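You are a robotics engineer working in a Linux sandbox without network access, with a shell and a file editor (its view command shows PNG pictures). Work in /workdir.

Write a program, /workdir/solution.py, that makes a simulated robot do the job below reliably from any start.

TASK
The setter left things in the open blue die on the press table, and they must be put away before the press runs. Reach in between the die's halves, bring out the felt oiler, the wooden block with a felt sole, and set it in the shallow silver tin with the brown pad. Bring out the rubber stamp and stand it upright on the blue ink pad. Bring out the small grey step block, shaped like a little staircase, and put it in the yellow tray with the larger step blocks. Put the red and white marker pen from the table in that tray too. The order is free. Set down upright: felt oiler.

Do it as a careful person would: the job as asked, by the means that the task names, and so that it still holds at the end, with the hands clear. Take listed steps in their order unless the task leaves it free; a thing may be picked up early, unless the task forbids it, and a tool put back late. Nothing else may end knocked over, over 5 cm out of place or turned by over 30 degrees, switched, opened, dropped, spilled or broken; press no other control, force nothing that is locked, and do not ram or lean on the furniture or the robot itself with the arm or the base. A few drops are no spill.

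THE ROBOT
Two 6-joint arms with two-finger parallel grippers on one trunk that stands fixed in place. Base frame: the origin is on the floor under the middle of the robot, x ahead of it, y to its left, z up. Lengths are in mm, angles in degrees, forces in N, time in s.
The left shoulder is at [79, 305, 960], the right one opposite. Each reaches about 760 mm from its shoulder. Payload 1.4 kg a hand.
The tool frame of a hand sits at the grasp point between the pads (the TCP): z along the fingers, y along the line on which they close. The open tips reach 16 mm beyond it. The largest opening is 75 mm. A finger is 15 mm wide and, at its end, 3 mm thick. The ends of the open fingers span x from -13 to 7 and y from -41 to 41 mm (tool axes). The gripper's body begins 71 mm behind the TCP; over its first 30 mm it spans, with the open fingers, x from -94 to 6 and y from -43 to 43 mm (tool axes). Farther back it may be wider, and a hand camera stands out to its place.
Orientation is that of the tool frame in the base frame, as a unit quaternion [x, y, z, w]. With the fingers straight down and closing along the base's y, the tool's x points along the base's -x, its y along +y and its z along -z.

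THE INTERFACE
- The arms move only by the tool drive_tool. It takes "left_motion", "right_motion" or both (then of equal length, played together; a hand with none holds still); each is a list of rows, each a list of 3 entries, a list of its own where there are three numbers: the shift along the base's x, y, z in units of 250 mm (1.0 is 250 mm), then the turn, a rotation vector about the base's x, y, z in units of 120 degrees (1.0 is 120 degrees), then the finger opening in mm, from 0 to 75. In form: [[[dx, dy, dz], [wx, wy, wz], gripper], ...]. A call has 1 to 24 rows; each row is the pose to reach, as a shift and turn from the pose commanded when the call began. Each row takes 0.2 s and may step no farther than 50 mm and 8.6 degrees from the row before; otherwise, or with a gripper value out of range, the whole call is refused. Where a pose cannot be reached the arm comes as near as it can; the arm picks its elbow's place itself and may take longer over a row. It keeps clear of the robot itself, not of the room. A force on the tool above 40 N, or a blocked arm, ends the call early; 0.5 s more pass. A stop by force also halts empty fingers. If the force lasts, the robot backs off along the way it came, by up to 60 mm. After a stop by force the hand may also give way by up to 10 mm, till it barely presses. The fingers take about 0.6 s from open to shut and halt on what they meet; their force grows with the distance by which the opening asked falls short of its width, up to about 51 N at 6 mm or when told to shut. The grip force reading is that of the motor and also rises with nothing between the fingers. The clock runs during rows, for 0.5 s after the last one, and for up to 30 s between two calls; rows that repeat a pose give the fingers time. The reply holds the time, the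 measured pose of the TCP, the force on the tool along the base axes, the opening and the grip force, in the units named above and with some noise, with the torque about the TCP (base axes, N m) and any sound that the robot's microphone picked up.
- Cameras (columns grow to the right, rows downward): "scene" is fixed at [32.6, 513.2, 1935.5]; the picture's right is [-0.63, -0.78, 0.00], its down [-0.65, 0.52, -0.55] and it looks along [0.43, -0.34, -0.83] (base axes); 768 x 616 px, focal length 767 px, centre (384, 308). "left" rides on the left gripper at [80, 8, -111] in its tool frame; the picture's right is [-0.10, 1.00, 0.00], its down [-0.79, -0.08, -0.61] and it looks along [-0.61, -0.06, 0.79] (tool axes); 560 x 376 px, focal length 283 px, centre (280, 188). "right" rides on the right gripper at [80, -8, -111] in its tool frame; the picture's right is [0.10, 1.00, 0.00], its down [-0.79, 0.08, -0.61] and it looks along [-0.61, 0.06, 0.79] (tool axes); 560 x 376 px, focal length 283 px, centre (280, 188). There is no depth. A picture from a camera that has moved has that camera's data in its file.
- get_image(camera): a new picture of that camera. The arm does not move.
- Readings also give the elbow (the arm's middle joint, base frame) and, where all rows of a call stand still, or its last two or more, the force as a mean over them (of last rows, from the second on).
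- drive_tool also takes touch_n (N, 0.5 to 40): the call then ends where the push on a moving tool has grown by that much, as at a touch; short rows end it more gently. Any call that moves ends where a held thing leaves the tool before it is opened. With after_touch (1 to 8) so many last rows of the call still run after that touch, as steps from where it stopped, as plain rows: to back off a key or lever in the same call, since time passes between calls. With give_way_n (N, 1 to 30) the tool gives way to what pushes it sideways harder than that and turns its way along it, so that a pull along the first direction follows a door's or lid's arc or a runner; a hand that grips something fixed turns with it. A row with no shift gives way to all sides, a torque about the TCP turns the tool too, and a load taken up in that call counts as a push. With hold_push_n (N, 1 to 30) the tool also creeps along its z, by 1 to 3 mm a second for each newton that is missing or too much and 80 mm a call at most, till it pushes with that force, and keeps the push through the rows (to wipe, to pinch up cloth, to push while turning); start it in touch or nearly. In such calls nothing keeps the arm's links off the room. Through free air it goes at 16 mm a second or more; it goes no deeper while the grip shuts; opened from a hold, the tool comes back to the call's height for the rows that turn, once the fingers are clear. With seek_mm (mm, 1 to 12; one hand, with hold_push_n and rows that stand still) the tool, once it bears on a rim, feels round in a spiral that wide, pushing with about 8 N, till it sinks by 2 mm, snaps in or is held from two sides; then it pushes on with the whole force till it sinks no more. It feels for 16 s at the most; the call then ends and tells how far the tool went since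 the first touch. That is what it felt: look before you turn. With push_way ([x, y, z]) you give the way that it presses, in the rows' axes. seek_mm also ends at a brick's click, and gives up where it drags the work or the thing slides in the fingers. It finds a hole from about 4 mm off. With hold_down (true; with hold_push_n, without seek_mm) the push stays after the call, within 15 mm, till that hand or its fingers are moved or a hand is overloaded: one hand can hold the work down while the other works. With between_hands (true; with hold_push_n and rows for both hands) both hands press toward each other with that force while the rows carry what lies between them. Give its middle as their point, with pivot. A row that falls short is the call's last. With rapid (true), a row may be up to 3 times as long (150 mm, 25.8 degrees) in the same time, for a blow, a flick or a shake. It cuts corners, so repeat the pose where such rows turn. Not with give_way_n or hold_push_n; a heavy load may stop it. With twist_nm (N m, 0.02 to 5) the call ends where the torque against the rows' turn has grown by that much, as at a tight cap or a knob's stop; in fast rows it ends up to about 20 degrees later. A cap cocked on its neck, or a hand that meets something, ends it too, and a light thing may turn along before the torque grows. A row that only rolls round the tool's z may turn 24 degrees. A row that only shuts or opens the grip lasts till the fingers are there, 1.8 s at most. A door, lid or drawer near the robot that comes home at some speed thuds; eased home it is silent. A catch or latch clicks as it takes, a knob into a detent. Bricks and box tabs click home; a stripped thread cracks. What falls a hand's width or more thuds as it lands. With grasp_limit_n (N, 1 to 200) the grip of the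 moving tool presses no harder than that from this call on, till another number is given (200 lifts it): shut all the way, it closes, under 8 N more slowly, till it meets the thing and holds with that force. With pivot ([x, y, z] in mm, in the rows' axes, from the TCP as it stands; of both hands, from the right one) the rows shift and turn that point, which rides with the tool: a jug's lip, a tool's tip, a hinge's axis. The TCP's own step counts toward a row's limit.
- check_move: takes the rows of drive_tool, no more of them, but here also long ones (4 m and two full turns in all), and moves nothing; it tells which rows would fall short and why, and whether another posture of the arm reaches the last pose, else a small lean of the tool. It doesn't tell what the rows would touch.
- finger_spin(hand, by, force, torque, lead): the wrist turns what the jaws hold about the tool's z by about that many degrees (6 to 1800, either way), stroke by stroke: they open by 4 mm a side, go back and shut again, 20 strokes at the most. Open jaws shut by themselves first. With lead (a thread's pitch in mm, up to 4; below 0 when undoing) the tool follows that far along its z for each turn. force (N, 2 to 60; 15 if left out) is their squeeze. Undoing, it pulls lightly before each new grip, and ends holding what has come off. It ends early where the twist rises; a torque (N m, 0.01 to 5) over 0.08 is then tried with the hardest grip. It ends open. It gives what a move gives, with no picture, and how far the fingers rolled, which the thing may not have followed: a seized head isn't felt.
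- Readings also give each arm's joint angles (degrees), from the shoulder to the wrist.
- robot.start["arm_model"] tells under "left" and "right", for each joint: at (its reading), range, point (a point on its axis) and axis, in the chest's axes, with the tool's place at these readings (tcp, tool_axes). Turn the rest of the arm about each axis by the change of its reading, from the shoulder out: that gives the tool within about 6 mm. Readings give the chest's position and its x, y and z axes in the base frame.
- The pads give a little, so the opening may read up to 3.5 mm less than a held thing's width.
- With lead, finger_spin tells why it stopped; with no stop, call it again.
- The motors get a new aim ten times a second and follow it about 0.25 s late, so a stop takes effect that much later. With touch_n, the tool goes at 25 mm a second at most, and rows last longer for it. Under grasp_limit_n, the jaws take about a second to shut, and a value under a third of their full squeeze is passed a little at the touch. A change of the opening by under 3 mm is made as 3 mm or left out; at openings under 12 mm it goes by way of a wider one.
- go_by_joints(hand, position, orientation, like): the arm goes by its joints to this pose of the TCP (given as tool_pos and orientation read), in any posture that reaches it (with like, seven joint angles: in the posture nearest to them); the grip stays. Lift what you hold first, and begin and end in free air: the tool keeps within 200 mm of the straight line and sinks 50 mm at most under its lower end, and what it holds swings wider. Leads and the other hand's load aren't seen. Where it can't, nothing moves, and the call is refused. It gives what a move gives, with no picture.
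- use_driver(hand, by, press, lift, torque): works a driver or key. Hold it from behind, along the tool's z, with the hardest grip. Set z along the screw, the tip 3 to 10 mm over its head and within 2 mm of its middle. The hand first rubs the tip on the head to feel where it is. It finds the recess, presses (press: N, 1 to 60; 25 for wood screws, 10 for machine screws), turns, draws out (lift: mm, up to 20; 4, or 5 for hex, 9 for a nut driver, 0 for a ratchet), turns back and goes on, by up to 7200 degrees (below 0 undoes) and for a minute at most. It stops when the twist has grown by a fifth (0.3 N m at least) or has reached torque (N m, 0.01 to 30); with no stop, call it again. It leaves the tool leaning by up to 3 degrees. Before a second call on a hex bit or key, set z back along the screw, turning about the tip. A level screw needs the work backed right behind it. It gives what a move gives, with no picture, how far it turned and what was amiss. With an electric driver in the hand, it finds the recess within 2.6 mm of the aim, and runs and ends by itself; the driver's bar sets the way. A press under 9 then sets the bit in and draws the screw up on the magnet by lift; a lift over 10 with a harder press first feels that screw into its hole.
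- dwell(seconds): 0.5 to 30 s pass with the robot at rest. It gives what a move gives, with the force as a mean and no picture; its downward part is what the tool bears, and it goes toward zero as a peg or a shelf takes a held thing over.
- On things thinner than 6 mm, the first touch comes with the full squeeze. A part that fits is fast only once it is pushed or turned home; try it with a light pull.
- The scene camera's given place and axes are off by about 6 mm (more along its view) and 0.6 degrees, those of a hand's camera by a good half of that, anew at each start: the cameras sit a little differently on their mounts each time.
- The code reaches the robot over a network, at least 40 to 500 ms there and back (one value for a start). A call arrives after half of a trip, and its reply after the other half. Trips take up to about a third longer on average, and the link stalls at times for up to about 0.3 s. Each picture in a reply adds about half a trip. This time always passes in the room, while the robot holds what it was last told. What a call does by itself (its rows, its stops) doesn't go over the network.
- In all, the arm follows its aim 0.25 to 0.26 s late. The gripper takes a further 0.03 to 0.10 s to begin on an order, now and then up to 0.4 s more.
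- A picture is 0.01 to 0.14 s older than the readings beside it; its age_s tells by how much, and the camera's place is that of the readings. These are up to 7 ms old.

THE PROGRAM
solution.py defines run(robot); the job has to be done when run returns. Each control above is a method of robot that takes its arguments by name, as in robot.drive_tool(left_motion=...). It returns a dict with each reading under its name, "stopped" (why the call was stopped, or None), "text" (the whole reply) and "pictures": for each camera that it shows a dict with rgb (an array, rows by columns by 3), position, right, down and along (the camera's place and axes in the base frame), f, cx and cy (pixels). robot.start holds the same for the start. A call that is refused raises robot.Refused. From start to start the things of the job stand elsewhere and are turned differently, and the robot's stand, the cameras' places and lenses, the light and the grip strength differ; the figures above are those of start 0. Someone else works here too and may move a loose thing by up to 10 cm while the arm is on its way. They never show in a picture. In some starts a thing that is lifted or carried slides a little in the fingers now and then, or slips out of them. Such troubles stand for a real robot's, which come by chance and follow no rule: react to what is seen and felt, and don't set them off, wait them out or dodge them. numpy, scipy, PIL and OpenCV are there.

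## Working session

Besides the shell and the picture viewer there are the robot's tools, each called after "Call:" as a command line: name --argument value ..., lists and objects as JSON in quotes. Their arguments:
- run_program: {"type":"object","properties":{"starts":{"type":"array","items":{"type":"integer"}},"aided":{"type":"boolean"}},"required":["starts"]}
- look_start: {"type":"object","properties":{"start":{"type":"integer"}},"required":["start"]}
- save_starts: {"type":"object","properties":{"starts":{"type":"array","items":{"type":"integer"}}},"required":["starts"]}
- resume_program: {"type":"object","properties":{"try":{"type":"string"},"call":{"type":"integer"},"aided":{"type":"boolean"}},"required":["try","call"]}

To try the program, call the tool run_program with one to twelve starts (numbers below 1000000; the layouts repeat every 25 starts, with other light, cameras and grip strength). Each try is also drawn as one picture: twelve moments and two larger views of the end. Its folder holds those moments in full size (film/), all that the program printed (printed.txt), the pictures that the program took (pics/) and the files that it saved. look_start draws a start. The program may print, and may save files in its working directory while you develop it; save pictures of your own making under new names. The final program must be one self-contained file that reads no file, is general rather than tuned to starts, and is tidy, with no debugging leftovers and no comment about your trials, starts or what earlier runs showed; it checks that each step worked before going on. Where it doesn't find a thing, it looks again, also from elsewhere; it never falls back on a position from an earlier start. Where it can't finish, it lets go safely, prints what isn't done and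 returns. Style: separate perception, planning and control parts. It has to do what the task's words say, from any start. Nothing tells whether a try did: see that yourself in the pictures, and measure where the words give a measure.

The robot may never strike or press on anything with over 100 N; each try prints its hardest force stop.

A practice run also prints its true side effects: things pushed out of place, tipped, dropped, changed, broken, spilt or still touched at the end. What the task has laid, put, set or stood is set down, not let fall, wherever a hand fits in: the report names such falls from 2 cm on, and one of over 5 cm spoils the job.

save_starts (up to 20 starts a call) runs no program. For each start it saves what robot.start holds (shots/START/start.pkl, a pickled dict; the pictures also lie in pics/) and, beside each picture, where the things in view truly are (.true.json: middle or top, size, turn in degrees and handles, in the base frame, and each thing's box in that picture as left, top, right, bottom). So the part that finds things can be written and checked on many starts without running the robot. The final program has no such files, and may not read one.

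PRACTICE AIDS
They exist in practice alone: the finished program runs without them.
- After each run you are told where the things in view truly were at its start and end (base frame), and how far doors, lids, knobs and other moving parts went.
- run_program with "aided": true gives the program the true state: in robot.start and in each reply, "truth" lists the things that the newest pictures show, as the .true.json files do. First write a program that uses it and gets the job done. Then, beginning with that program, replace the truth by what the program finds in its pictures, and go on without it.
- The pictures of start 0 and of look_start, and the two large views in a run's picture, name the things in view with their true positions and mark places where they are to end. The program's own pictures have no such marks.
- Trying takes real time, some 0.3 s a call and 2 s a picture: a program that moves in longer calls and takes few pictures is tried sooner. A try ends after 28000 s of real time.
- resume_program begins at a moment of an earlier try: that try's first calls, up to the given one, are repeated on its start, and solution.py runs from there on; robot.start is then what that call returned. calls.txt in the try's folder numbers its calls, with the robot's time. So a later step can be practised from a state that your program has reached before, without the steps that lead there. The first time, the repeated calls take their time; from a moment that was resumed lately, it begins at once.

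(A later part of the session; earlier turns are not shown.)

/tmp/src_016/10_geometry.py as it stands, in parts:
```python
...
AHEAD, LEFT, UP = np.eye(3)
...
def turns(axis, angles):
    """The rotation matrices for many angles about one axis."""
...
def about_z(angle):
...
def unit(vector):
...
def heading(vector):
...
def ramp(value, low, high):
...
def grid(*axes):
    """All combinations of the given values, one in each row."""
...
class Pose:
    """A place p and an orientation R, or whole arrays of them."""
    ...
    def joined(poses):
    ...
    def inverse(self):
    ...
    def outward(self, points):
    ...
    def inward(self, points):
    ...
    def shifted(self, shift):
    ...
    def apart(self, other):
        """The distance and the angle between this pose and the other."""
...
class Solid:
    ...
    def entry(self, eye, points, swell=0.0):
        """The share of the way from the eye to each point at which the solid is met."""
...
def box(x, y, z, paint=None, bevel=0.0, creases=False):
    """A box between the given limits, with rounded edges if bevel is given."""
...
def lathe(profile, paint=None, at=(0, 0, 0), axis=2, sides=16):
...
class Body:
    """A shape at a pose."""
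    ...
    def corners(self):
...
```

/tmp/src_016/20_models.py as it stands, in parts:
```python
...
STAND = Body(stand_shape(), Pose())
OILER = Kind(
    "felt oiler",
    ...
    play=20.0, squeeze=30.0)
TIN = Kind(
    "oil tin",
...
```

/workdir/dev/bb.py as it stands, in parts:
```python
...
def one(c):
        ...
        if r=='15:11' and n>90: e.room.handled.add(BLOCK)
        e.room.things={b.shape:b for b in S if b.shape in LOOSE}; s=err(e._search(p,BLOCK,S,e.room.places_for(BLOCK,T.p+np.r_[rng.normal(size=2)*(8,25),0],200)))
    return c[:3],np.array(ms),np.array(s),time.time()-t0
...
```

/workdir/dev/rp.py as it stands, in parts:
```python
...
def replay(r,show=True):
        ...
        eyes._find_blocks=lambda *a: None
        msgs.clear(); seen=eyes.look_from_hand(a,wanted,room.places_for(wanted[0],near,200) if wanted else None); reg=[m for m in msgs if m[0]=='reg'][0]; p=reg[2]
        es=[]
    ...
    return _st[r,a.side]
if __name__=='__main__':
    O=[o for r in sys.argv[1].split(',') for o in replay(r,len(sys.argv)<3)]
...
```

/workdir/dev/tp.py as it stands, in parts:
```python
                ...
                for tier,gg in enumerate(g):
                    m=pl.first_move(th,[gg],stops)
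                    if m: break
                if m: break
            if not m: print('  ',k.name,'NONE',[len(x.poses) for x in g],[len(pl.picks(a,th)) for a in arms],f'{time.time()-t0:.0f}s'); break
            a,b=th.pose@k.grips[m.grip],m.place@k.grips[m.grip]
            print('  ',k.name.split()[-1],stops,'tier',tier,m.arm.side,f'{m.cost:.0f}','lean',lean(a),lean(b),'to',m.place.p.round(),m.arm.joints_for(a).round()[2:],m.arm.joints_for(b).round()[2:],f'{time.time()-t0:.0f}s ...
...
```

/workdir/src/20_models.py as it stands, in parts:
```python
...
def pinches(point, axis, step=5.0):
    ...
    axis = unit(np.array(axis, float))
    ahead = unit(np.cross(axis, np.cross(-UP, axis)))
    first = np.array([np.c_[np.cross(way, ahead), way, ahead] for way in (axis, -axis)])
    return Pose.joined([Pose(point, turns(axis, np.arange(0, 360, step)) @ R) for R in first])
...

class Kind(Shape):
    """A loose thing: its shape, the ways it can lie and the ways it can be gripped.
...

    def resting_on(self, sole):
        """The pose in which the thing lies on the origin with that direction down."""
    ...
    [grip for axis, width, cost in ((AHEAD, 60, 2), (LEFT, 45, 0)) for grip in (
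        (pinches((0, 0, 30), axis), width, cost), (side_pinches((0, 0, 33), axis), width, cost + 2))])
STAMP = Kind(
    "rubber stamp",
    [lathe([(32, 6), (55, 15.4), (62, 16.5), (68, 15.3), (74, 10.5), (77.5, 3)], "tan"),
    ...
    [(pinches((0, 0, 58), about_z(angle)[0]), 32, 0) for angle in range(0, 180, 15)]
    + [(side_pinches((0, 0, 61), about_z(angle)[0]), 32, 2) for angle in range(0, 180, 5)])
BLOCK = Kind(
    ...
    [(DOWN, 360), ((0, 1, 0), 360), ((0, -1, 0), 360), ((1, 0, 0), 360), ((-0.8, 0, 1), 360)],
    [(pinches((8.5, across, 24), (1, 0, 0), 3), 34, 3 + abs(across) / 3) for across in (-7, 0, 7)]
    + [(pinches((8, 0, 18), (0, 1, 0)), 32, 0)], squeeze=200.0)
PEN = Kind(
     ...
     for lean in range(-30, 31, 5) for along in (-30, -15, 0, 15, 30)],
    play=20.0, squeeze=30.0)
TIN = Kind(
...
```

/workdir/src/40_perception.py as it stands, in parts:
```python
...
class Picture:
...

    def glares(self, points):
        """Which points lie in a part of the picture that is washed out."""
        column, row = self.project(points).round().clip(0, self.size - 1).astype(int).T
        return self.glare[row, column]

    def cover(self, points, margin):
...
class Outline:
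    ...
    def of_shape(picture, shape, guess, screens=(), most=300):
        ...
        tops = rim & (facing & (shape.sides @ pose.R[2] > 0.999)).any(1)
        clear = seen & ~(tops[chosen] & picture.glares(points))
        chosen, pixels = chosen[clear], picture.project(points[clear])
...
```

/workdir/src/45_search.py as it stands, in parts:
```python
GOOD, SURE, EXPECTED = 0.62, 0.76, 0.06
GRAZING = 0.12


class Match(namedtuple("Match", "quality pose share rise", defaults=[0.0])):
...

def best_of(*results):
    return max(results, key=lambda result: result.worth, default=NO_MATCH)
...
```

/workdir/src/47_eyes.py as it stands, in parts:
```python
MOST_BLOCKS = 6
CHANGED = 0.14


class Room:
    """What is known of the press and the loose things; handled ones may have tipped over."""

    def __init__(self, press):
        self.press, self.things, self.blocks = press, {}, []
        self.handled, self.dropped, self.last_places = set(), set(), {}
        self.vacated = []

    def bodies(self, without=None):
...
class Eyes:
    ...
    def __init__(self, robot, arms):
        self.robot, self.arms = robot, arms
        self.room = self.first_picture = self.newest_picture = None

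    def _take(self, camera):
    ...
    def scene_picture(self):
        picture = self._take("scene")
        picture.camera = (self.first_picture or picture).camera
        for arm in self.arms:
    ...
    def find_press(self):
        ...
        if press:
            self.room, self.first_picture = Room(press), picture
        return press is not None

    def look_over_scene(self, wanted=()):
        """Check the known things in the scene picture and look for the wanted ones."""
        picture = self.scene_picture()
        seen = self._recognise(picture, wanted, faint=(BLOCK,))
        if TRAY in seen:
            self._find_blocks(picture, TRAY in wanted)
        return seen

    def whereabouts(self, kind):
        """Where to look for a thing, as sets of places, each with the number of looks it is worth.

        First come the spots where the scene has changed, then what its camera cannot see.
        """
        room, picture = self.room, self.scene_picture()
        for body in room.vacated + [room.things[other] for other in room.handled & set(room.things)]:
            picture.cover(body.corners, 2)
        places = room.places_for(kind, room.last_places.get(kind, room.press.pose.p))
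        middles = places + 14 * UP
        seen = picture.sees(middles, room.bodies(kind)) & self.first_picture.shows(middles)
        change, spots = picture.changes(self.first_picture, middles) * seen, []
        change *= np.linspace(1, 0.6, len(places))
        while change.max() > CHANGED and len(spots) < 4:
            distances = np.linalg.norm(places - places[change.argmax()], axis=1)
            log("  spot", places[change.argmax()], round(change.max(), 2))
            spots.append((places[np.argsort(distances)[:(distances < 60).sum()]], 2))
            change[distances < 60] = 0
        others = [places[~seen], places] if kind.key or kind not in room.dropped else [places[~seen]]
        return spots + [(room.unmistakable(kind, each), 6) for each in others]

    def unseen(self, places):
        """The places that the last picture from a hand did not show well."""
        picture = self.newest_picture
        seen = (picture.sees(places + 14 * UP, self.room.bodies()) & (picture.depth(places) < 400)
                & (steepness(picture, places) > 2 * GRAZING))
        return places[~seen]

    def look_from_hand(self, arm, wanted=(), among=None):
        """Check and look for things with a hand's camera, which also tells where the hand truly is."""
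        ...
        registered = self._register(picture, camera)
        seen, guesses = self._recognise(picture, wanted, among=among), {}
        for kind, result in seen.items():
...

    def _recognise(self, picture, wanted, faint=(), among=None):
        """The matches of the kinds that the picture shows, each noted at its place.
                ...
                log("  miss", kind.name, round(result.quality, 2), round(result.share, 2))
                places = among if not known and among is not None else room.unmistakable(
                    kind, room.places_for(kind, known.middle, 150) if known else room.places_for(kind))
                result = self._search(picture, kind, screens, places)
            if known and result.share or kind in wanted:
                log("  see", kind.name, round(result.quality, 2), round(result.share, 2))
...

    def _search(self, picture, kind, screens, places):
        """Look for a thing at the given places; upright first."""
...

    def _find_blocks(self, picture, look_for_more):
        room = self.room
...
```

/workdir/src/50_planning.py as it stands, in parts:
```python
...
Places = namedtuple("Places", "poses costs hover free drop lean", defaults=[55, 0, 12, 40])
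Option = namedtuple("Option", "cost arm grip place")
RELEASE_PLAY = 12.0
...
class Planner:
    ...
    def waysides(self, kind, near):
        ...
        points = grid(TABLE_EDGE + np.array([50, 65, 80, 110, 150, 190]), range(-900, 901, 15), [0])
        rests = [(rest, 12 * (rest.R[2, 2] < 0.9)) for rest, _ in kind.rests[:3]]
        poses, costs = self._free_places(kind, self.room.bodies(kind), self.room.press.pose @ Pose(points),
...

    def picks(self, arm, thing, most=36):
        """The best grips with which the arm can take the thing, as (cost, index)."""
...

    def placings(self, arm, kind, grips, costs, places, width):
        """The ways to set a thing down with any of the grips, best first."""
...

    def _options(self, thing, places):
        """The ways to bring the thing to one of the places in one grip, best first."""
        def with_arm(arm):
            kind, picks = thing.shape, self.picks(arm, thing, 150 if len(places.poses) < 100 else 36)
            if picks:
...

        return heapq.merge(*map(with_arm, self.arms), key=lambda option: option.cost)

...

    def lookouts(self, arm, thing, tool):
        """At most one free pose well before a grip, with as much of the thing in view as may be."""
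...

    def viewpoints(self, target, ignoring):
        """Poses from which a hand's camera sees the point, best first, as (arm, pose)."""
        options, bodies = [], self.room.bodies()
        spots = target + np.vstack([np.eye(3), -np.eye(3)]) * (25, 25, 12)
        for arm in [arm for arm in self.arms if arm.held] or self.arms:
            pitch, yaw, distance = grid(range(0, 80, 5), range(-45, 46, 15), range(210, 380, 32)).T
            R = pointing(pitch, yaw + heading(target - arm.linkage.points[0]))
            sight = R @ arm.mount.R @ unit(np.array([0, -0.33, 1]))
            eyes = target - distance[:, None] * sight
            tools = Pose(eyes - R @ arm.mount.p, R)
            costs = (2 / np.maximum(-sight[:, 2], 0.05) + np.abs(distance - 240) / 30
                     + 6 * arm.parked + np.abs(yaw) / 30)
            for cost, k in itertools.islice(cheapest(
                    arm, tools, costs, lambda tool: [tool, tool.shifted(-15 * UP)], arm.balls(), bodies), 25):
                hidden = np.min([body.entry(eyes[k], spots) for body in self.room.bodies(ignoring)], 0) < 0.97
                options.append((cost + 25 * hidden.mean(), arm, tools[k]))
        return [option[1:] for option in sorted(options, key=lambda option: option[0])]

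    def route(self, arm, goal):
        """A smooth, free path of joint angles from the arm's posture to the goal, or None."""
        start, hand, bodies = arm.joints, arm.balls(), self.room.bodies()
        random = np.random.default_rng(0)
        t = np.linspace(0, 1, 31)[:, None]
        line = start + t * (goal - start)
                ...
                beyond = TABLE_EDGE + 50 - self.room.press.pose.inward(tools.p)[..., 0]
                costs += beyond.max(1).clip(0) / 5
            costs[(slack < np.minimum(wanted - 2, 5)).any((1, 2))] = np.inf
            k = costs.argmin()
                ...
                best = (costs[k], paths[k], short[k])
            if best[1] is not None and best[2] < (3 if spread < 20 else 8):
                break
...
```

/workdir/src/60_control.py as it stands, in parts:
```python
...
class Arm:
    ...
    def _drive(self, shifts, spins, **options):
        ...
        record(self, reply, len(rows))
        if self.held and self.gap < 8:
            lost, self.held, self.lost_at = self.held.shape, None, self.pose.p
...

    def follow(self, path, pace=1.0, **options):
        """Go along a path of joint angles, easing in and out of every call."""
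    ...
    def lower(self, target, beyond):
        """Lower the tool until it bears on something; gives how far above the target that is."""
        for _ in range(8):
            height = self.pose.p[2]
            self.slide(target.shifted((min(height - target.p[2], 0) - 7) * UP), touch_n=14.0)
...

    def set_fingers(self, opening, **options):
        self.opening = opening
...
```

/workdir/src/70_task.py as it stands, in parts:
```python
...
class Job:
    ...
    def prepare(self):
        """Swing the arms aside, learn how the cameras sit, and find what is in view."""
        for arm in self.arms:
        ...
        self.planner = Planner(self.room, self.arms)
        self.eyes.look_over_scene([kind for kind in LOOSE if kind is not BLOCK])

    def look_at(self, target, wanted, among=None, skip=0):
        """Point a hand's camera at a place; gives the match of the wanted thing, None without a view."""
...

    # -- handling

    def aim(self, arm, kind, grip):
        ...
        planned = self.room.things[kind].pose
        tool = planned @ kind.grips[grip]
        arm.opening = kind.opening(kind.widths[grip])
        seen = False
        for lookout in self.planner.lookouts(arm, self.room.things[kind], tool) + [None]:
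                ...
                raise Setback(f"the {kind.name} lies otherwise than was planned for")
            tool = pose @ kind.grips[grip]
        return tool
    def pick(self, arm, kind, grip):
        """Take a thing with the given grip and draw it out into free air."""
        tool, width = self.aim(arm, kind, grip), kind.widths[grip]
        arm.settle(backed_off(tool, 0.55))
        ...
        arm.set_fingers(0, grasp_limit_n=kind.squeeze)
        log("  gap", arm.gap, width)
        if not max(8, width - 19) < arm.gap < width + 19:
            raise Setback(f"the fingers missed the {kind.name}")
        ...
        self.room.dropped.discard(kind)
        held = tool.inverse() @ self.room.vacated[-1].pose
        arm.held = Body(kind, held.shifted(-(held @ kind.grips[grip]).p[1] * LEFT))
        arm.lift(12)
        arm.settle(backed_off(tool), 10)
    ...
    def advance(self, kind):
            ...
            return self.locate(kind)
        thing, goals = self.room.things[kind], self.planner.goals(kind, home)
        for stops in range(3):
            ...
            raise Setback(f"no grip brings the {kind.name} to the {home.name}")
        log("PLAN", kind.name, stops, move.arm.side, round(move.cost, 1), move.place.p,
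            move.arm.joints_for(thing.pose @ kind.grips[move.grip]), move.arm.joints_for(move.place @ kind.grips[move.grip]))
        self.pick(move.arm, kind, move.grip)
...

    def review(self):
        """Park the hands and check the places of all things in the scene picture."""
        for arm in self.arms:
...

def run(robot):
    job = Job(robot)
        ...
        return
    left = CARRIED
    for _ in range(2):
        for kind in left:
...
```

```bash
cd /workdir/dev; python - <<'E'
from ed import *
f='20_models.py'
sub(f,'''    ahead = unit(np.cross(axis, np.cross(-UP, axis)))
''','''    ahead = unit(np.cross(axis, np.cross(-UP if abs(axis[2]) < 1 else AHEAD, axis)))
''')
between(f,'class Kind(Shape):','    def resting_on(','''Grips = namedtuple("Grips", "poses widths costs opening")


class Kind(Shape):
    """A loose thing: its shape, the ways it can lie and the ways it can be gripped.

    key is the paint, if any, that gives its first solid away. soles are the directions that
    can point down, each with the turn after which the thing looks the same again.
    grips are sets of tool poses, each with the width there and a cost; the fingers come
    with the first of the openings for which there is room.
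    """

    def __init__(self, name, solids, key, soles, grips=(), openings=(), squeeze=40.0):
        super().__init__(name, solids)
        self.key, self.squeeze = key, squeeze
        self.rests = [(self.resting_on(sole), period) for sole, period in soles]
        skin = np.vstack([self.corners, self.points])
        self.skin = skin[np.unique(skin // 9, axis=0, return_index=True)[1]]
        self.grips = [self._fitting(grips, opening) for opening in openings]

    def _fitting(self, grips, opening):
        """The grips that keep the hand, at that opening, clear of the thing itself."""
        poses, balls = Pose.joined([grip[0] for grip in grips]), hand_balls(opening)
        widths, costs = (np.concatenate([[grip[k]] * len(grip[0]) for grip in grips]) for k in (1, 2))
        gaps = Body(self, Pose()).distance(poses.outward(balls[:, :3]).reshape(-1, 3))
        clear = (gaps.reshape(len(poses), -1) - balls[:, 3]).min(1) > 3
        return Grips(poses[clear], widths[clear], costs[clear], opening)

''')
sub(f,'''(side_pinches((0, 0, 33), axis), width, cost + 2))])''','''(side_pinches((0, 0, 33), axis), width, cost + 2))]
    + [(pinches((0, 0, 23), UP), 46, 8)],
    (FULL_OPENING, 62))''')
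sub(f,'''32, 2) for angle in range(0, 180, 5)])''','''32, 2) for angle in range(0, 180, 5)],
    (68, 48))''')
sub(f,'''    + [(pinches((8, 0, 18), (0, 1, 0)), 32, 0)], squeeze=200.0)''','''    + [(pinches((8, 0, 18), LEFT), 32, 0), (pinches((16, 0, 17), UP), 34, 0)],
    (70, 50), squeeze=200.0)''')
sub(f,'pinches((8.5, across, 24), (1, 0, 0), 3)','pinches((8.5, across, 24), AHEAD, 3)')
sub(f,'    play=20.0, squeeze=30.0)','    (38, 28), squeeze=30.0)')

f='50_planning.py'
sub(f,'Option = namedtuple(','Grip = namedtuple("Grip", "pose width opening")\nOption = namedtuple(')
between(f,'    def picks(','    def placings(','''    def picks(self, arm, thing, most):
        """The best grips with which the arm can take the thing, or None."""
        for grips in thing.shape.grips:
            tools = thing.pose @ grips.poses
            picks = list(itertools.islice(cheapest(
                arm, tools, grips.costs + 10 * ramp(tools.R[:, 2, 2], 0, 0.2), pick_poses,
                hand_balls(grips.opening), self.room.bodies(thing.shape)), most))
            if picks:
                costs, chosen = map(np.array, zip(*picks))
                costs += (thing.shape.grips[0].opening - grips.opening) / 2
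                return Grips(grips.poses[chosen], grips.widths[chosen], costs, grips.opening)
        return None

''')
between(f,'            kind, picks = thing.shape, self.picks(','        return heapq.merge(','''            grips = self.picks(arm, thing, 150 if len(places.poses) < 100 else 36)
            if grips:
                for option in self.placings(arm, thing.shape, grips.poses, grips.costs, places, grips.widths.max()):
                    yield option._replace(
                        grip=Grip(grips.poses[option.grip], grips.widths[option.grip], grips.opening))

''')
between(f,'    def viewpoints(','    def route(','''    def viewpoints(self, target, ignoring):
        """Poses from which a hand's camera sees the point from different sides, best first, as (arm, pose)."""
        options, screens = [], self.room.bodies(ignoring)
        spots = target + np.vstack([np.eye(3), -np.eye(3)]) * (20, 20, 10)
        for arm in [arm for arm in self.arms if arm.held] or self.arms:
            pitch, yaw, distance = grid(range(-15, 80, 5), range(-90, 91, 15), range(210, 380, 32)).T
            R = pointing(pitch, yaw + heading(target - arm.linkage.points[0]))
            sight = R @ arm.mount.R @ unit(np.array([0, -0.33, 1]))
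            eyes = target - distance[:, None] * sight
            tools = Pose(eyes - R @ arm.mount.p, R)
            hidden = np.mean([np.min([body.entry(spot, eyes) for body in screens], 0) < 1 for spot in spots], 0)
            costs = (2 / np.maximum(-sight[:, 2], 0.05) + np.abs(distance - 240) / 30
                     + 6 * arm.parked + np.abs(yaw) / 30 + 30 * hidden)
            ranked = cheapest(arm, tools, costs, lambda tool: [tool, tool.shifted(-15 * UP)],
                              arm.balls(), self.room.bodies())
            options += [(cost, sight[k], arm, tools[k]) for cost, k in itertools.islice(ranked, 100)]
        views = []
        for option in sorted(options, key=lambda option: option[0]):
            if all(option[1] @ view[1] < 0.95 for view in views):
                views.append(option)
        return [view[2:] for view in views]

''')
sub(f,'''                costs += beyond.max(1).clip(0) / 5
''','''                costs += beyond.max(1).clip(0) / 5 + tools.p[..., 2].mean(1) / 12
''')
sub(f,'if best[1] is not None and best[2] < (3 if spread < 20 else 8):','if best[1] is not None and best[2] < (3 if spread < 20 else 8) and (spread or not arm.held):')

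f='60_control.py'
between(f,'        if self.held and self.gap < 8:','    def follow(','''        touched = "touch_n" in options and "as was asked" in (reply["stopped"] or "")
        if self.held and reply["stopped"] and not touched:
            self.rest(1.0)
        if self.held and self.gap < 8:
            lost, self.held, self.lost_at = self.held.shape, None, self.pose.p
            raise Setback(f"the {lost.name} slipped out of the fingers")
        if reply["stopped"] and not touched:
            raise Stopped(f"the {self.side} arm was stopped ({reply['stopped']})")
        return not touched

''')
between(f,'        for _ in range(8):\n            height','    def set_fingers','''        stalls = 0
        for _ in range(10):
            height = self.pose.p[2]
            free = self.slide(target.shifted((min(height - target.p[2], 0) - 7) * UP), touch_n=14.0)
            above = self.pose.p[2] - target.p[2]
            log("  lower", round(above, 1), self.force)
            stalls = 0 if height - self.pose.p[2] > 2 else stalls + (1 if free and above > 3 else 3)
            if stalls >= 3 or above < -beyond:
                break
        return above

''')

f='40_perception.py'
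sub(f,'''    def glares(self, points):
        """Which points lie in a part of the picture that is washed out."""
        column, row = self.project(points).round().clip(0, self.size - 1).astype(int).T
        return self.glare[row, column]
''','''    def at(self, image, points):
        """The values of an image of the picture's size where the points appear."""
        column, row = self.project(points).round().clip(0, self.size - 1).astype(int).T
        return image[row, column]
''')
sub(f,'picture.glares(points))','picture.at(picture.glare, points))')
sub(f,'''        column, row = self.project(points).round().clip(0, self.size - 1).astype(int).T
        return blurred(difference * ((self.blind | earlier.blind) == 0), 4)[row, column]
''','''        return self.at(blurred(difference * ((self.blind | earlier.blind) == 0), 4), points)
''')

f='45_search.py'
sub(f,'''def best_of(''','''def with_felt_side(picture, pose, screens):
    """The oiler's outline fits in four ways; gives the one that puts the felt where it is yellower."""
    ways = grid(*[np.linspace(-1, 1, 11)] * 3)
    ways = ways[(np.abs(ways) == 1).sum(1) == 1]
    points = pose.outward(OILER.middle + ways * (OILER.corners.max(0) - OILER.middle))
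    facing = (unit(picture.camera.p - points) @ pose.R * np.trunc(ways)).sum(1).clip(0)
    weights = facing * picture.sees(points + 2 * UP, screens) * ~picture.at(picture.glare, points)
    _, across, along = picture.at(blurred(picture.tones, 1.0), points).T
    felt = 2 * ramp(np.degrees(np.arctan2(along, across)), *WOOD_AND_FELT_HUES) - 1
    poses = pose @ Pose(OILER.middle, turns(AHEAD, np.arange(0, 360, 90))) @ Pose(-OILER.middle)
    in_felt = poses.inverse().outward(points)[..., 2] < OILER.solids[0].high[2]
    scores = np.where(in_felt, felt, -felt) @ weights / max(weights.sum(), 1)
    log("  felt", scores * 100)
    return poses[np.argmax(scores + (0.1, 0, 0, 0))]


def best_of(''')
sub(f,'GRAZING = 0.12\n','GRAZING = 0.12\nWOOD_AND_FELT_HUES = (66, 75)\n')

f='47_eyes.py'
sub(f,'CHANGED = 0.14\n','''CHANGED = 0.14

# Places at which to look for a thing, the likeliest first; how many looks they are worth,
# from which of the sides, and how much a match there is favoured.
Lead = namedtuple("Lead", "places looks side credit", defaults=[1, 0, 0.0])
''')
sub(f,'''    """What is known of the press and the loose things; handled ones may have tipped over."""
''','''    """What is known of the press and the loose things.

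    Things that were handled may have tipped over; dropped ones are not found again yet,
    and strays were found at another place than they were left.
    """
''')
sub(f,'''        self.handled, self.dropped, self.last_places = set(), set(), {}
        self.vacated = []
''','''        self.handled, self.dropped, self.strays = set(), set(), set()
        self.last_places, self.vacated = {}, []
''')
sub(f,'        self.room = self.first_picture = self.newest_picture = None\n','        self.room = self.scene_camera = self.newest_picture = self.memory = None\n')
sub(f,'(self.first_picture or picture).camera','self.scene_camera or picture.camera')
sub(f,'self.room, self.first_picture = Room(press), picture','self.room, self.scene_camera = Room(press), picture.camera')
between(f,'    def look_over_scene(','    def unseen(','''    def look_over_scene(self, wanted=()):
        """Check the known things in the scene picture and look for the wanted ones."""
        picture = self.newest_picture = self.scene_picture()
        seen = self._recognise(picture, wanted, faint=(BLOCK,))
        if TRAY in seen:
            self._find_blocks(picture, TRAY in wanted)
        return seen

    def remember_scene(self, wanted=()):
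        """Look over the scene and keep the picture, to tell later what has changed."""
        self.look_over_scene(wanted)
        self.memory, self.room.vacated = (self.newest_picture, dict(self.room.things)), []

    def leads(self, kind):
        """Where to look for a thing: where the scene has changed, where its camera can't see, elsewhere."""
        room, picture, (earlier, then) = self.room, self.scene_picture(), self.memory
        places = room.places_for(kind, room.last_places.get(kind, room.press.pose.p))
        middles = places + 14 * UP
        seen = picture.sees(middles, room.bodies(kind)) & earlier.shows(middles)
        change = picture.changes(earlier, middles) * seen * np.linspace(1, 0.5, len(places))
        moved = [bodies[other] for other in then for bodies in (then, room.things) if other in room.things
                 and max(then[other].pose.apart(room.things[other].pose)) > 10]
        for body in room.vacated + moved:
            picture.cover(body.corners, 5)
        seen &= picture.shows(middles)
        change[~seen] *= 0.2
        spots = []
        while change.max() > CHANGED and len(spots) < 4:
            distances = np.linalg.norm(places - places[change.argmax()], axis=1)
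            log("  spot", places[change.argmax()], round(change.max(), 2))
            spots.append(Lead(places[np.argsort(distances)[:(distances < 60).sum()]],
                              credit=EXPECTED * seen[change.argmax()]))
            change[distances < 60] = 0
        return (spots[:2] + [spot._replace(side=1) for spot in spots[:1] if spot.credit] + spots[2:]
                + [Lead(room.unmistakable(kind, each), 6) for each in (places[~seen], places)])

''')
sub(f,'def look_from_hand(self, arm, wanted=(), among=None):','def look_from_hand(self, arm, wanted=(), lead=None):')
sub(f,'wanted, among=among)','wanted, lead=lead)')
sub(f,'faint=(), among=None):','faint=(), lead=None):')
between(f,'                places = among if','            if known and result.share or','''                result = self._search(picture, kind, screens, None if known or kind.key else lead)
            if result.good and kind is OILER and kind in room.strays:
                result = result._replace(pose=with_felt_side(picture, result.pose, screens))
''')
between(f,'    def _search(','    def _find_blocks','''    def _search(self, picture, kind, screens, lead):
        """Look for a thing where the lead says, else around its known place, else everywhere."""
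        room = self.room
        around = (room.things[kind].middle, 150) if kind in room.things else ()
        lead = lead or Lead(room.unmistakable(kind, room.places_for(kind, *around)))
        count = 6 if kind.key else 36
        result = search(picture, kind, lead.places, screens, kind.rests[:1], count)
        if kind in room.handled:
            room.strays.add(kind)
            if result.quality < SURE and len(kind.rests) > 1:
                tipped = search(picture, kind, lead.places, screens, kind.rests[1:], count // 2 + 1)
                if tipped.worth > result.worth + 0.05 * (kind not in room.dropped):
                    result = tipped
        return result._replace(quality=result.quality + lead.credit)

''')

f='70_task.py'
sub(f,'''        self.eyes.look_over_scene([kind for kind in LOOSE if kind is not BLOCK])

''','''
''')
sub(f,'learn how the cameras sit, and find what is in view.','learn how the cameras sit, and find the press.')
between(f,'    def look_at(','    # -- handling','''    def survey(self):
        """Park the hands, check the places of all things in the scene picture and look for missing ones."""
        for arm in self.arms:
            for _ in range(3):
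                try:
                    self.park([arm])
                except Setback:
                    with contextlib.suppress(Setback):
                        self.withdraw(arm)
        self.eyes.remember_scene([kind for kind in LOOSE if kind.key and kind not in self.room.things])

    def look_at(self, kind, lead):
        """Point a hand's camera at the lead's first place; gives the thing's match, None without a view."""
        views = self.planner.viewpoints(lead.places[0] + 15 * UP, kind)
        if not views:
            return None
        arm, pose = views[min(lead.side, len(views) - 1)]
        self.go(arm, pose)
        return self.eyes.look_from_hand(arm, [kind], lead).get(kind, NO_MATCH)

    def is_certain(self, kind, result, side=0):
        """Whether a match holds; a weak one has to be borne out from another side."""
        if result.good and result.quality < (0.68 if kind.key else SURE):
            result = self.look_at(kind, Lead([self.room.things[kind].middle - 15 * UP], side=side)) or result
        if not result.good:
            self.room.things.pop(kind, None)
        return result.good

    def tour(self, kind, lead):
        """Look at the places of a lead in their order; tells whether the thing was found."""
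        places = lead.places
        for _ in range(lead.looks):
            if not len(places):
                break
            distances = np.linalg.norm(places - places[0], axis=1)
            result = self.look_at(kind, lead._replace(places=places[distances < 200]))
            if result and self.is_certain(kind, result, 1 - lead.side):
                return True
            places = self.eyes.unseen(places[distances > 40]) if result else places[distances > 80]
        return False

    def locate(self, kind):
        """Find a thing: where it should be, else by the scene camera, else on a tour."""
        room = self.room
        if kind in room.last_places:
            hints = [] if kind in room.dropped else [room.last_places[kind]]
        else:
            hints = room.press.pose.outward(grid([95], (-100, 0, 100), [DIE_HEIGHT])) if kind in IN_DIE else []
        if any(self.tour(kind, Lead(room.unmistakable(kind, room.places_for(kind, hint, 200)))) for hint in hints):
            return
        self.park([arm for arm in self.arms if not arm.held])
        if self.is_certain(kind, self.eyes.look_over_scene([kind] if kind.key else []).get(kind, NO_MATCH)):
            return
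        room.handled.add(kind)
        if not any(self.tour(kind, lead) for lead in self.eyes.leads(kind)):
            raise Hopeless(f"the {kind.name} is nowhere to be seen")

''')
sub(f,'''        tool = planned @ kind.grips[grip]
        arm.opening = kind.opening(kind.widths[grip])
''','''        tool, arm.opening = planned @ grip.pose, grip.opening
''')
sub(f,'tool = pose @ kind.grips[grip]','tool = pose @ grip.pose')
sub(f,'tool, width = self.aim(arm, kind, grip), kind.widths[grip]','tool = self.aim(arm, kind, grip)')
sub(f,'log("  gap", arm.gap, width)','log("  gap", arm.gap, grip.width)')
sub(f,'max(8, width - 19) < arm.gap < width + 19','max(8, grip.width - 19) < arm.gap < grip.width + 19')
sub(f,'held @ kind.grips[grip]','held @ grip.pose')
sub(f,'thing.pose @ kind.grips[move.grip]','thing.pose @ move.grip.pose')
sub(f,'move.place @ kind.grips[move.grip]','move.place @ move.grip.pose')
between(f,'''
    def review(self):''','def run(robot)','''

''')
between(f,'    left = CARRIED\n',None,'''    job.survey()
    for kind in CARRIED * 2:
        if not job.is_done(kind):
            job.put_away(kind)
            job.survey()
    left = [kind for kind in CARRIED if not job.is_done(kind)]
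    for kind in left:
        print(f"Not done: the {kind.name} is not in its place, the {HOMES[kind].name}.")
    if not left:
        print("All four things are put away.")
''')
E
sed -i 's/a,b=th.pose@k.grips\[m.grip\],m.place@k.grips\[m.grip\]/a,b=th.pose@m.grip.pose,m.place@m.grip.pose/; s/\[len(pl.picks(a,th)) for a in arms\]/[bool(pl.picks(a,th,5)) for a in arms]/' tp.py
sed -i 's/room.places_for(wanted\[0\],near,200) if wanted else None/Lead(room.places_for(wanted[0],near,200)) if wanted else None/' rp.py
sed -i 's/e.room.places_for(BLOCK,T.p+np.r_\[rng.normal(size=2)\*(8,25),0\],200)/Lead(e.room.places_for(BLOCK,T.p+np.r_[rng.normal(size=2)*(8,25),0],200))/' bb.py
cat > mc.py <<'E'
# random resting poses in front of the press: is there a view and a plan?
from tp import *
import multiprocessing as mp
K={'b':BLOCK,'o':OILER,'s':STAMP,'p':PEN}[sys.argv[1]]
def one(i):
    rng=np.random.default_rng(i); s=int(rng.choice([x for x in range(25) if x!=6])); room,arms,pl=setup(s)
    if HOMES[K] not in room.things: return
    for k in CARRIED[:CARRIED.index(K)+1]: room.things.pop(k,None)
    P=room.places_for(K); L=room.press.pose.inward(P); P=P[(L[:,0]<60)&(L[:,0]>-290)&(np.abs(L[:,1])<400)]
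    while True:
        ri=rng.integers(len(K.rests)); T=Pose(P[rng.integers(len(P))],about_z(rng.uniform(0,360)))@K.rests[ri][0]
        if not overlaps(Body(K,T),room.bodies(),0.5) and (TRAY not in room.things or not within(T.p+5*UP,room.things[TRAY])): break
    t0=time.time(); V=pl.viewpoints(Body(K,T).middle,K); hid=9
    if V: a,tool=V[0]; eye=(tool@a.mount).p; hid=np.mean(np.min([b.entry(eye,Body(K,T).corners+2*UP) for b in room.bodies()],0)<1)
    room.put(K,T); th=room.things[K]; g=pl.goals(K,HOMES[K]); t1=time.time()
    for stops in range(3):
        m=pl.first_move(th,g,stops)
        if m: break
    near=min((b.distance(T.outward(K.skin)+30*UP,200).min().round(),b.shape.name) for b in room.bodies(K))
    print(i,s,'rest',ri,room.press.pose.inward(T.p).round(),near,'views',len(V),f'{hid:.1f}',(stops,round(m.cost),m.grip.opening) if m else ('NONE',[bool(pl.picks(a,th,3)) for a in arms]),f'{t1-t0:.0f}s {time.time()-t1:.0f}s',flush=True)
if __name__=='__main__':
    with mp.Pool(2) as P: P.map(one,eval(sys.argv[2]),1)
E
export OMP_NUM_THREADS=1 OPENBLAS_NUM_THREADS=1; timeout 550 python mc.py b "range(50)"
```

```text
0 21 rest 3 [ -85. -270.   26.] (1.0, 'yellow tray') views 11 0.1 ('NONE', [False, False]) 3s 1s
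1 12 rest 2 [-12. 356.  91.] (30.0, 'press') views 5 0.0 (1, 85, 70) 3s 3s
2 21 rest 1 [-103.   48.   16.] (17.0, 'marker pen') views 9 0.0 (0, 55, 50) 3s 0s
3 20 rest 0 [-189.  298.    0.] (30.0, 'press') views 5 0.0 (0, 37, 70) 4s 0s
4 18 rest 3 [-250.   -3.   40.] (30.0, 'ink pad') views 10 0.0 (0, 44, 70) 3s 0s
5 17 rest 4 [-296.  357.   21.] (30.0, 'press') views 5 0.0 ('NONE', [True, False]) 4s 1s
6 11 rest 2 [-57.  58.  16.] (24.0, 'press') views 8 0.0 ('NONE', [False, False]) 3s 1s
7 23 rest 3 [  39. -301.   46.] (30.0, 'press') views 7 0.0 ('NONE', [False, False]) 3s 1s
8 18 rest 4 [  13. -362.   41.] (30.0, 'press') views 7 0.0 ('NONE', [False, False]) 3s 1s
9 11 rest 4 [-194.  -19.   34.] (29.0, 'ink pad') views 11 0.0 ('NONE', [False, False]) 3s 1s
10 19 rest 4 [-136.   97.   21.] (16.0, 'oil tin') views 10 0.0 ('NONE', [False, False]) 3s 1s
11 3 rest 0 [  26. -228.  208.] (28.0, 'press') views 7 0.0 (0, 50, 70) 3s 1s
12 15 rest 1 [-173.   38.   29.] (29.0, 'ink pad') views 11 0.0 (0, 39, 70) 4s 0s
14 3 rest 4 [   3. -280.   41.] (30.0, 'press') views 10 0.0 ('NONE', [False, False]) 3s 1s
13 22 rest 1 [  7.  21. 175.] (27.0, 'press') views 7 0.0 ('NONE', [False, False]) 3s 1s
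15 23 rest 0 [-209.  220.   10.] (24.0, 'oil tin') views 7 0.0 (0, 39, 70) 3s 0s
16 13 rest 2 [-33. 310.  16.] (10.0, 'press') views 7 0.0 ('NONE', [False, False]) 3s 1s
18 22 rest 1 [-172.   25.   16.] (30.0, 'press') views 8 0.0 (0, 48, 70) 3s 0s
17 18 rest 0 [ 25. 370.  75.] (30.0, 'press') views 6 0.0 (0, 24, 70) 3s 3s
20 22 rest 1 [-153.  -98.   16.] (30.0, 'press') views 9 0.0 (0, 39, 70) 3s 1s
19 15 rest 2 [-122.  175.   16.] (16.0, 'oil tin') views 8 0.0 (1, 68, 70) 3s 3s
21 8 rest 3 [-93. 286.  26.] (30.0, 'press') views 7 0.0 (0, 39, 70) 3s 0s
22 19 rest 1 [  27. -332.   36.] (30.0, 'press') views 7 0.0 (0, 57, 70) 3s 0s
23 0 rest 3 [-93. 226.  26.] (13.0, 'marker pen') views 6 0.0 (0, 44, 70) 3s 0s
24 10 rest 2 [-218.  378.   16.] (30.0, 'press') views 10 0.0 (1, 76, 70) 3s 3s
25 13 rest 3 [-179.  351.   26.] (30.0, 'press') views 9 0.0 ('NONE', [True, False]) 3s 3s
26 21 rest 2 [-64.   1.  16.] (13.0, 'marker pen') views 7 0.0 ('NONE', [False, False]) 3s 1s
27 0 rest 3 [-177.   70.   26.] (13.0, 'oil tin') views 8 0.0 ('NONE', [False, False]) 3s 1s
28 16 rest 4 [-152. -361.   21.] (13.0, 'yellow tray') views 10 0.0 ('NONE', [False, False]) 4s 2s
29 23 rest 2 [  -6. -222.   36.] (26.0, 'press') views 10 0.1 ('NONE', [False, False]) 4s 1s
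30 2 rest 1 [ 22. 320.  91.] (30.0, 'press') views 5 0.0 (0, 64, 70) 3s 0s
31 14 rest 4 [ -50. -143.   21.] (9.0, 'yellow tray') views 10 0.1 ('NONE', [False, False]) 4s 1s
32 22 rest 0 [  23. -134.  208.] (28.0, 'press') views 6 0.0 (0, 35, 70) 4s 1s
33 22 rest 2 [-108. -144.   16.] (12.0, 'yellow tray') views 7 0.1 ('NONE', [False, False]) 4s 1s
34 1 rest 0 [-225. -122.    0.] (4.0, 'yellow tray') views 9 0.0 (0, 54, 70) 4s 0s
35 2 rest 2 [-151. -312.   16.] (-2.0, 'yellow tray') views 8 0.1 ('NONE', [False, False]) 4s 1s
37 3 rest 3 [-144.  174.   36.] (24.0, 'oil tin') views 9 0.0 (0, 47, 70) 3s 0s
38 5 rest 2 [-100.  127.   16.] (19.0, 'marker pen') views 6 0.0 (0, 41, 70) 3s 1s
36 10 rest 0 [-81. 274.   0.] (30.0, 'press') views 8 0.0 (1, 70, 70) 4s 7s
39 24 rest 2 [-166.   -3.   16.] (16.0, 'ink pad') views 8 0.1 (0, 46, 70) 4s 0s
41 16 rest 3 [-151.  -96.   26.] (23.0, 'yellow tray') views 7 0.0 ('NONE', [False, False]) 3s 1s
40 14 rest 3 [-301.  352.   26.] (30.0, 'press') views 8 0.0 (0, 38, 70) 4s 1s
42 2 rest 3 [   7. -317.   46.] (30.0, 'press') views 7 0.0 ('NONE', [False, False]) 3s 1s
43 13 rest 0 [-141.  370.    0.] (30.0, 'press') views 8 0.0 (1, 62, 70) 4s 4s
45 23 rest 4 [-78. 216.  21.] (30.0, 'press') views 4 0.0 ('NONE', [False, False]) 3s 1s
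44 17 rest 0 [ 50. 212. 208.] (28.0, 'press') views 4 0.0 (1, 61, 70) 5s 4s
47 2 rest 3 [ -16. -126.   26.] (10.0, 'press') views 9 0.0 ('NONE', [False, False]) 3s 1s
46 13 rest 4 [-167.  309.   21.] (30.0, 'press') views 10 0.0 ('NONE', [False, False]) 4s 2s
48 3 rest 1 [ -46. -309.   16.] (10.0, 'press') views 9 0.0 ('NONE', [False, False]) 4s 1s
49 1 rest 2 [-31. 133.  16.] (10.0, 'press') views 6 0.0 ('NONE', [False, False]) 3s 2s
```

```bash
cd /workdir/dev; cat > mc2.py <<'E'
# pick feasibility only, for several grip sets
from tp import *
import multiprocessing as mp, lib
def askew(poses,tilts,yaws,backs):
    offs=Pose.joined([Pose((0,0,-b),turns(AHEAD,t)@about_z(y)) for t in tilts for y in yaws for b in backs])
    return Pose.joined([poses@offs[k] for k in range(len(offs))])
base=[((8.5,a,22),AHEAD,38) for a in (-7,0,7)]+[(p,LEFT,32) for p in ((8,0,18),(14,0,24),(0,0,9),(16,0,10))]+[((16,a,17),UP,34) for a in (-7,0,7)]
def gs(t,y,b,ops): return [BLOCK._fitting([(askew(pinches(p,ax,10),t,y,b),w,0) for p,ax,w in base],o) for o in ops]
SETS=dict(now=BLOCK.grips,back=gs((0,),(0,),(0,6),(70,50)),yaw=gs((0,),(-20,0,20),(0,6),(62,)),tilt=gs((-15,0,15),(0,),(0,6),(62,)),both=gs((-15,0,15),(-20,0,20),(0,6),(62,)),more=gs((-25,-12,0,12,25),(-30,-15,0,15,30),(0,6),(66,)))
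K=BLOCK
def one(i):
    rng=np.random.default_rng(i); s=int(rng.choice([x for x in range(25) if x!=6])); room,arms,pl=setup(s)
    for k in CARRIED[:CARRIED.index(K)+1]: room.things.pop(k,None)
    P=room.places_for(K); L=room.press.pose.inward(P); P=P[(L[:,0]<60)&(L[:,0]>-290)&(np.abs(L[:,1])<280)]
    while True:
        ri=rng.integers(len(K.rests)); T=Pose(P[rng.integers(len(P))],about_z(rng.uniform(0,360)))@K.rests[ri][0]
        if not overlaps(Body(K,T),room.bodies(),0.5) and (TRAY not in room.things or not within(T.p+5*UP,room.things[TRAY])): break
    th=Body(K,T); out=[]
    for n,g in SETS.items():
        K.grips=g; out.append(any(pl.picks(a,th,1) for a in arms))
    if not out[-2]: print(i,s,'rest',ri,room.press.pose.inward(th.middle).round(),[(b.shape.name,b.distance(T.outward(K.skin),200).min().round()) for b in room.bodies()[1:] if b.distance(T.outward(K.skin),200).min()<50],out[-1],flush=True)
    return out
if __name__=='__main__':
    with mp.Pool(2) as P: O=P.map(one,eval(sys.argv[1]),1)
    print(dict(zip(SETS,np.mean(O,0).round(2))))
E
export OMP_NUM_THREADS=1 OPENBLAS_NUM_THREADS=1; time timeout 550 python mc2.py "range(100)"
```

```text
5 17 rest 4 [-273. -122.    8.] [('large step block', 21.0), ('large step block', 49.0), ('yellow tray', 8.0), ('ink pad', 18.0)] False
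6 11 rest 2 [  -6. -258.   36.] [('yellow tray', 26.0)] False
11 3 rest 0 [-57. -98.  17.] [('yellow tray', 33.0)] True
29 23 rest 0 [  30. -222.   37.] [] False
38 5 rest 1 [-33.  58.  16.] [] False
43 13 rest 3 [ -57. -134.   26.] [('yellow tray', 15.0)] True
56 9 rest 3 [ -57. -170.   26.] [('yellow tray', 15.0)] True
58 13 rest 1 [   6. -270.   36.] [] False
61 11 rest 3 [  30. -246.   46.] [] False
62 11 rest 3 [  18. -246.   46.] [] False
65 4 rest 0 [  6. 246.  37.] [] False
67 19 rest 0 [  54. -258.   37.] [] True
68 12 rest 2 [  -6. -198.   36.] [] False
71 23 rest 1 [ -33. -146.   16.] [('yellow tray', 37.0)] False
72 23 rest 4 [  30. -222.   28.] [] False
83 18 rest 1 [-6. 78. 36.] [('marker pen', 23.0)] False
93 23 rest 4 [ 54. 234.  28.] [] False
{'now': 0.5, 'back': 0.68, 'yaw': 0.77, 'tilt': 0.79, 'both': 0.83, 'more': 0.87}
real	0m43.617s
user	1m4.272s
sys	0m1.167s
```

```bash
cd /workdir/dev; python - <<'E'
from ed import *
f='20_models.py'
between(f,'Grips = namedtuple(','    def resting_on(','''# Grips in a thing's frame: where the open tool goes, where it is once the thing has settled
# between the fingers, the width there, a cost, and how far the fingers are open.
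Grips = namedtuple("Grips", "poses holds widths costs opening")


def chosen_grips(grips, chosen):
    return Grips(*[column[chosen] for column in grips[:-1]], grips.opening)


def grip_table(opening, sets, tilts=(0,), yaws=(0,), backs=(0,)):
    """Grips from sets of (tool poses, width, cost), each also askew and shallower by the given amounts."""
    poses = Pose.joined([each[0] for each in sets])[:, None]
    widths, costs = (np.concatenate([[each[k]] * len(each[0]) for each in sets]) for k in (1, 2))
    tilt, yaw, back = grid(tilts, yaws, backs).T
    retreat = Pose(-back[:, None] * UP)
    return Grips(Pose.joined([poses @ Pose(R=turns(AHEAD, tilt) @ about_z(yaw)) @ retreat]),
                 Pose.joined([poses @ retreat]), widths.repeat(len(back)),
                 np.add.outer(costs, (np.abs(tilt) + np.abs(yaw)) / 4 + back / 2).ravel(), opening)


class Kind(Shape):
    """A loose thing: its shape, the ways it can lie and the ways it can be gripped.

    key is the paint, if any, that gives its first solid away. soles are the directions that
    can point down, each with the turn after which the thing looks the same again.
    grips holds the usual ones, then those for a thing that lies in a tight place.
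    """

    def __init__(self, name, solids, key, soles, grips=(), squeeze=40.0):
        super().__init__(name, solids)
        self.key, self.squeeze = key, squeeze
        self.rests = [(self.resting_on(sole), period) for sole, period in soles]
        skin = np.vstack([self.corners, self.points])
        self.skin = skin[np.unique(skin // 9, axis=0, return_index=True)[1]]
        self.grips = [chosen_grips(table, self._fitting(table)) for table in grips]

    def _fitting(self, grips):
        """Which grips keep the open hand clear of the thing itself."""
        balls = hand_balls(grips.opening)
        gaps = Body(self, Pose()).distance(grips.poses.outward(balls[:, :3]).reshape(-1, 3))
        return (gaps.reshape(len(grips.poses), -1) - balls[:, 3]).min(1) > 3

''')
between(f,'OILER = Kind(','TIN = Kind(','''ASKEW = {"tilts": (-15, 0, 15), "yaws": (-20, 0, 20), "backs": (0, 6)}
OILER = Kind(
    "felt oiler",
    [box((-30, 30), (-22.5, 22.5), (0, 18.3), "tan", 3),
     box((-30, 30), (-22.5, 22.5), (18.3, 46), "tan", 4)],
    "tan", [(DOWN, 180), ((0, 1, 0), 360), ((1, 0, 0), 360), ((0, 0, 1), 180)],
    [grip_table(FULL_OPENING, [(pinches((0, 0, 23), UP), 46, 4)] + [
        grip for axis, width, cost in ((AHEAD, 60, 2), (LEFT, 45, 0)) for grip in (
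            (pinches((0, 0, 30), axis), width, cost), (side_pinches((0, 0, 33), axis), width, cost + 2))]),
     grip_table(72, [(pinches((0, 0, 23), axis, 10), width, 0)
                     for axis, width in ((AHEAD, 60), (LEFT, 45), (UP, 46))], **ASKEW)])
STAMP = Kind(
    "rubber stamp",
    [lathe([(32, 6), (55, 15.4), (62, 16.5), (68, 15.3), (74, 10.5), (77.5, 3)], "tan"),
     lathe([(12, 8.6), (42, 7.2)], "tan"),
     box((-30.5, 30.5), (-15.5, 15.5), (4, 16), "tan", creases=True),
     box((-29, 29), (-14, 14), (0, 6), "plain")],
    "tan", [(DOWN, 180), ((0, 1, 0), 360), ((1, 0, 0.31), 360)],
    [grip_table(68, [(pinches((0, 0, 58), about_z(angle)[0]), 32, 0) for angle in range(0, 180, 15)]
                + [(side_pinches((0, 0, 61), about_z(angle)[0]), 32, 2) for angle in range(0, 180, 5)]),
     grip_table(50, [(pinches((0, 0, 59), about_z(angle)[0], 10), 32, 0) for angle in range(0, 180, 10)],
                backs=(0, 3, 6))])
BLOCK = Kind(
    "small step block", stairs(51, 34, "plain"), None,
    [(DOWN, 360), ((0, 1, 0), 360), ((0, -1, 0), 360), ((1, 0, 0), 360), ((-0.8, 0, 1), 360)],
    [grip_table(70, [(pinches((8.5, across, 24), AHEAD, 3), 34, 3 + abs(across) / 3) for across in (-7, 0, 7)]
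                + [(pinches((16, across, 17), UP), 34, abs(across) / 3) for across in (-5, 0, 5)]
                + [(pinches((8, 0, 18), LEFT), 32, 0)]),
     grip_table(62, [(pinches(point, axis, 10), width, 0) for across in (-7, 0, 7)
                     for point, axis, width in (((6, across, 22), AHEAD, 38), ((16, across, 17), UP, 34))]
                + [(pinches((along, 0, height), LEFT, 10), 32, 0)
                   for along, height in ((8, 18), (14, 24), (0, 9), (16, 10))], **ASKEW)],
    squeeze=200.0)
PEN = Kind(
    "marker pen",
    [lathe([(20, 10), (64, 10), (67.5, 8)], "red", (0, 0, 9), axis=0),
     lathe([(-60, 9), (20, 9)], "white", (0, 0, 9), axis=0),
     lathe([(-67.5, 8.5), (-60, 8.5)], "red", (0, 0, 9), axis=0)],
    "red", [(DOWN, 360)],
    [grip_table(opening, [(low_pinches(along, lean, 9, opening), 18, (lean / 10) ** 2 + abs(along) / 10)
                          for lean in range(-most, most + 1, 5) for along in range(-most, most + 1, 15)])
     for opening, most in ((38, 30), (30, 45))],
    squeeze=30.0)
''')
f='50_planning.py'
sub(f,'Grip = namedtuple("Grip", "pose width opening")','Grip = namedtuple("Grip", "pose hold width cost opening")')
between(f,'    def picks(','    def placings(','''    def picks(self, arm, thing, grips, most):
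        """The best of the grips with which the arm can take the thing, or None."""
        tools = thing.pose @ grips.poses
        picks = list(itertools.islice(cheapest(
            arm, tools, grips.costs + 10 * ramp(tools.R[:, 2, 2], 0, 0.2), pick_poses,
            hand_balls(grips.opening), self.room.bodies(thing.shape)), most))
        if not picks:
            return None
        costs, chosen = map(np.array, zip(*picks))
        return chosen_grips(grips, chosen)._replace(costs=costs)

''')
between(f,'    def _options(','    def lookouts(','''    def _options(self, thing, grips, places):
        """The ways to bring the thing to one of the places in one grip, best first."""
        def with_arm(arm):
            picks = self.picks(arm, thing, grips, 150 if len(places.poses) < 100 else 36)
            if picks:
                for option in self.placings(arm, thing.shape, picks.holds, picks.costs, places, picks.widths.max()):
                    yield option._replace(grip=Grip(*chosen_grips(picks, option.grip)))

        return heapq.merge(*map(with_arm, self.arms), key=lambda option: option.cost)

    def first_move(self, thing, grips, goals, stops):
        """The first grip of a way to the goals with so many stops on the table, or None."""
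        if not stops:
            return next((option for places in goals for option in self._options(thing, grips, places)), None)
        kind, tried, plans = thing.shape, [], []
        for option in self._options(thing, grips, self.waysides(kind, goals[-1].poses.p.mean(0))):
            if any(far < 70 and angle < 35 for far, angle in map(option.place.apart, tried)):
                continue
            tried.append(option.place)
            rest = self.first_move(Body(kind, option.place), kind.grips[0], goals, stops - 1)
            if rest:
                plans.append(option._replace(cost=option.cost + rest.cost))
            if len(plans) >= (4 if stops == 1 else 1) or len(tried) >= 16:
                break
        return min(plans, key=lambda option: option.cost, default=None)

    def next_move(self, kind, home):
        """The first grip of the plainest way to a thing's home and its number of stops, or None."""
        goals = self.goals(kind, home)
        for grips, stops in itertools.product(kind.grips, range(3)):
            move = self.first_move(self.room.things[kind], grips, goals, stops)
            if move:
                return move, stops
        return None, 0

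''')
sub(f,'for rest, _ in kind.rests[:3]]','for rest, _ in kind.rests]')
f='70_task.py'
between(f,'        thing, goals = self.room.things[kind], self','        log("PLAN"','''        move, stops = self.planner.next_move(kind, home)
        if not move:
            self.room.forget(kind)
            raise Setback(f"no grip brings the {kind.name} to the {home.name}")
''')
sub(f,'thing.pose @ move.grip.pose','self.room.things[kind].pose @ move.grip.pose')
sub(f,'move.place @ move.grip.pose','move.place @ move.grip.hold')
sub(f,'''        held = tool.inverse() @ self.room.vacated[-1].pose
        arm.held = Body(kind, held.shifted(-(held @ grip.pose).p[1] * LEFT))
''','''        aimed = tool.inverse() @ self.room.vacated[-1].pose @ grip.pose
        arm.held = Body(kind, aimed.shifted(-aimed.p[1] * LEFT) @ grip.hold.inverse())
''')
sub('/workdir/dev/mc.py','''    for stops in range(3):
        m=pl.first_move(th,g,stops)
        if m: break
''','''    m,stops=pl.next_move(K,HOMES[K])
''')
sub('/workdir/dev/mc.py','pl.picks(a,th,3)','pl.picks(a,th,K.grips[1],3)')
sub('/workdir/dev/mc.py','(L[:,0]<60)&(L[:,0]>-290)&(np.abs(L[:,1])<400)','((L[:,0]<-15)|(L[:,2]>150))&(L[:,0]<60)&(L[:,0]>-290)&(np.abs(L[:,1])<300)')
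sub('/workdir/dev/mc.py','    print(i,s,','    if not m or stops>1 or len(sys.argv)>3: print(i,s,')
sub('/workdir/dev/tp.py','pl.first_move(th,[gg],stops)','pl.first_move(th,k.grips[0],[gg],stops)')
sub('/workdir/dev/tp.py','pl.picks(a,th,5)','pl.picks(a,th,k.grips[0],5)')
E
export OMP_NUM_THREADS=1 OPENBLAS_NUM_THREADS=1; time python -c "
from lib import *
print([[len(g.poses) for g in k.grips] for k in CARRIED])"; time timeout 550 python mc.py b "range(80)"
```

```text
[[688, 9622], [1929, 3083], [504, 2588], [2602, 2600]]
6 11 rest 2 [ -45. -146.   16.] (12.0, 'press') views 9 0.0 ('NONE', [False, False]) 4s 9s
8 18 rest 1 [ -58. -267.   16.] (10.0, 'yellow tray') views 11 0.0 ('NONE', [False, False]) 3s 7s
16 13 rest 2 [-21. -86.  16.] (8.0, 'press') views 7 0.1 ('NONE', [False, False]) 5s 7s
26 21 rest 2 [ -64. -191.   16.] (3.0, 'yellow tray') views 11 0.1 ('NONE', [False, False]) 5s 7s
43 13 rest 3 [ -86. -268.   26.] (3.0, 'yellow tray') views 6 1.0 ('NONE', [False, False]) 3s 6s
42 2 rest 3 [-34.  -9.  26.] (10.0, 'press') views 7 0.0 ('NONE', [False, False]) 4s 8s
57 1 rest 1 [ 25. 167. 175.] (3.0, 'press') views 4 0.0 (2, 123, 62) 3s 11s
67 19 rest 2 [ -20. -259.   16.] (10.0, 'press') views 10 0.3 ('NONE', [False, False]) 3s 6s
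77 1 rest 3 [ 29. -57. 184.] (9.0, 'press') views 6 0.0 ('NONE', [False, False]) 3s 6s
real	0m4.806s
user	0m3.085s
sys	0m0.616s

real	7m26.960s
user	11m31.287s
sys	0m2.843s
```

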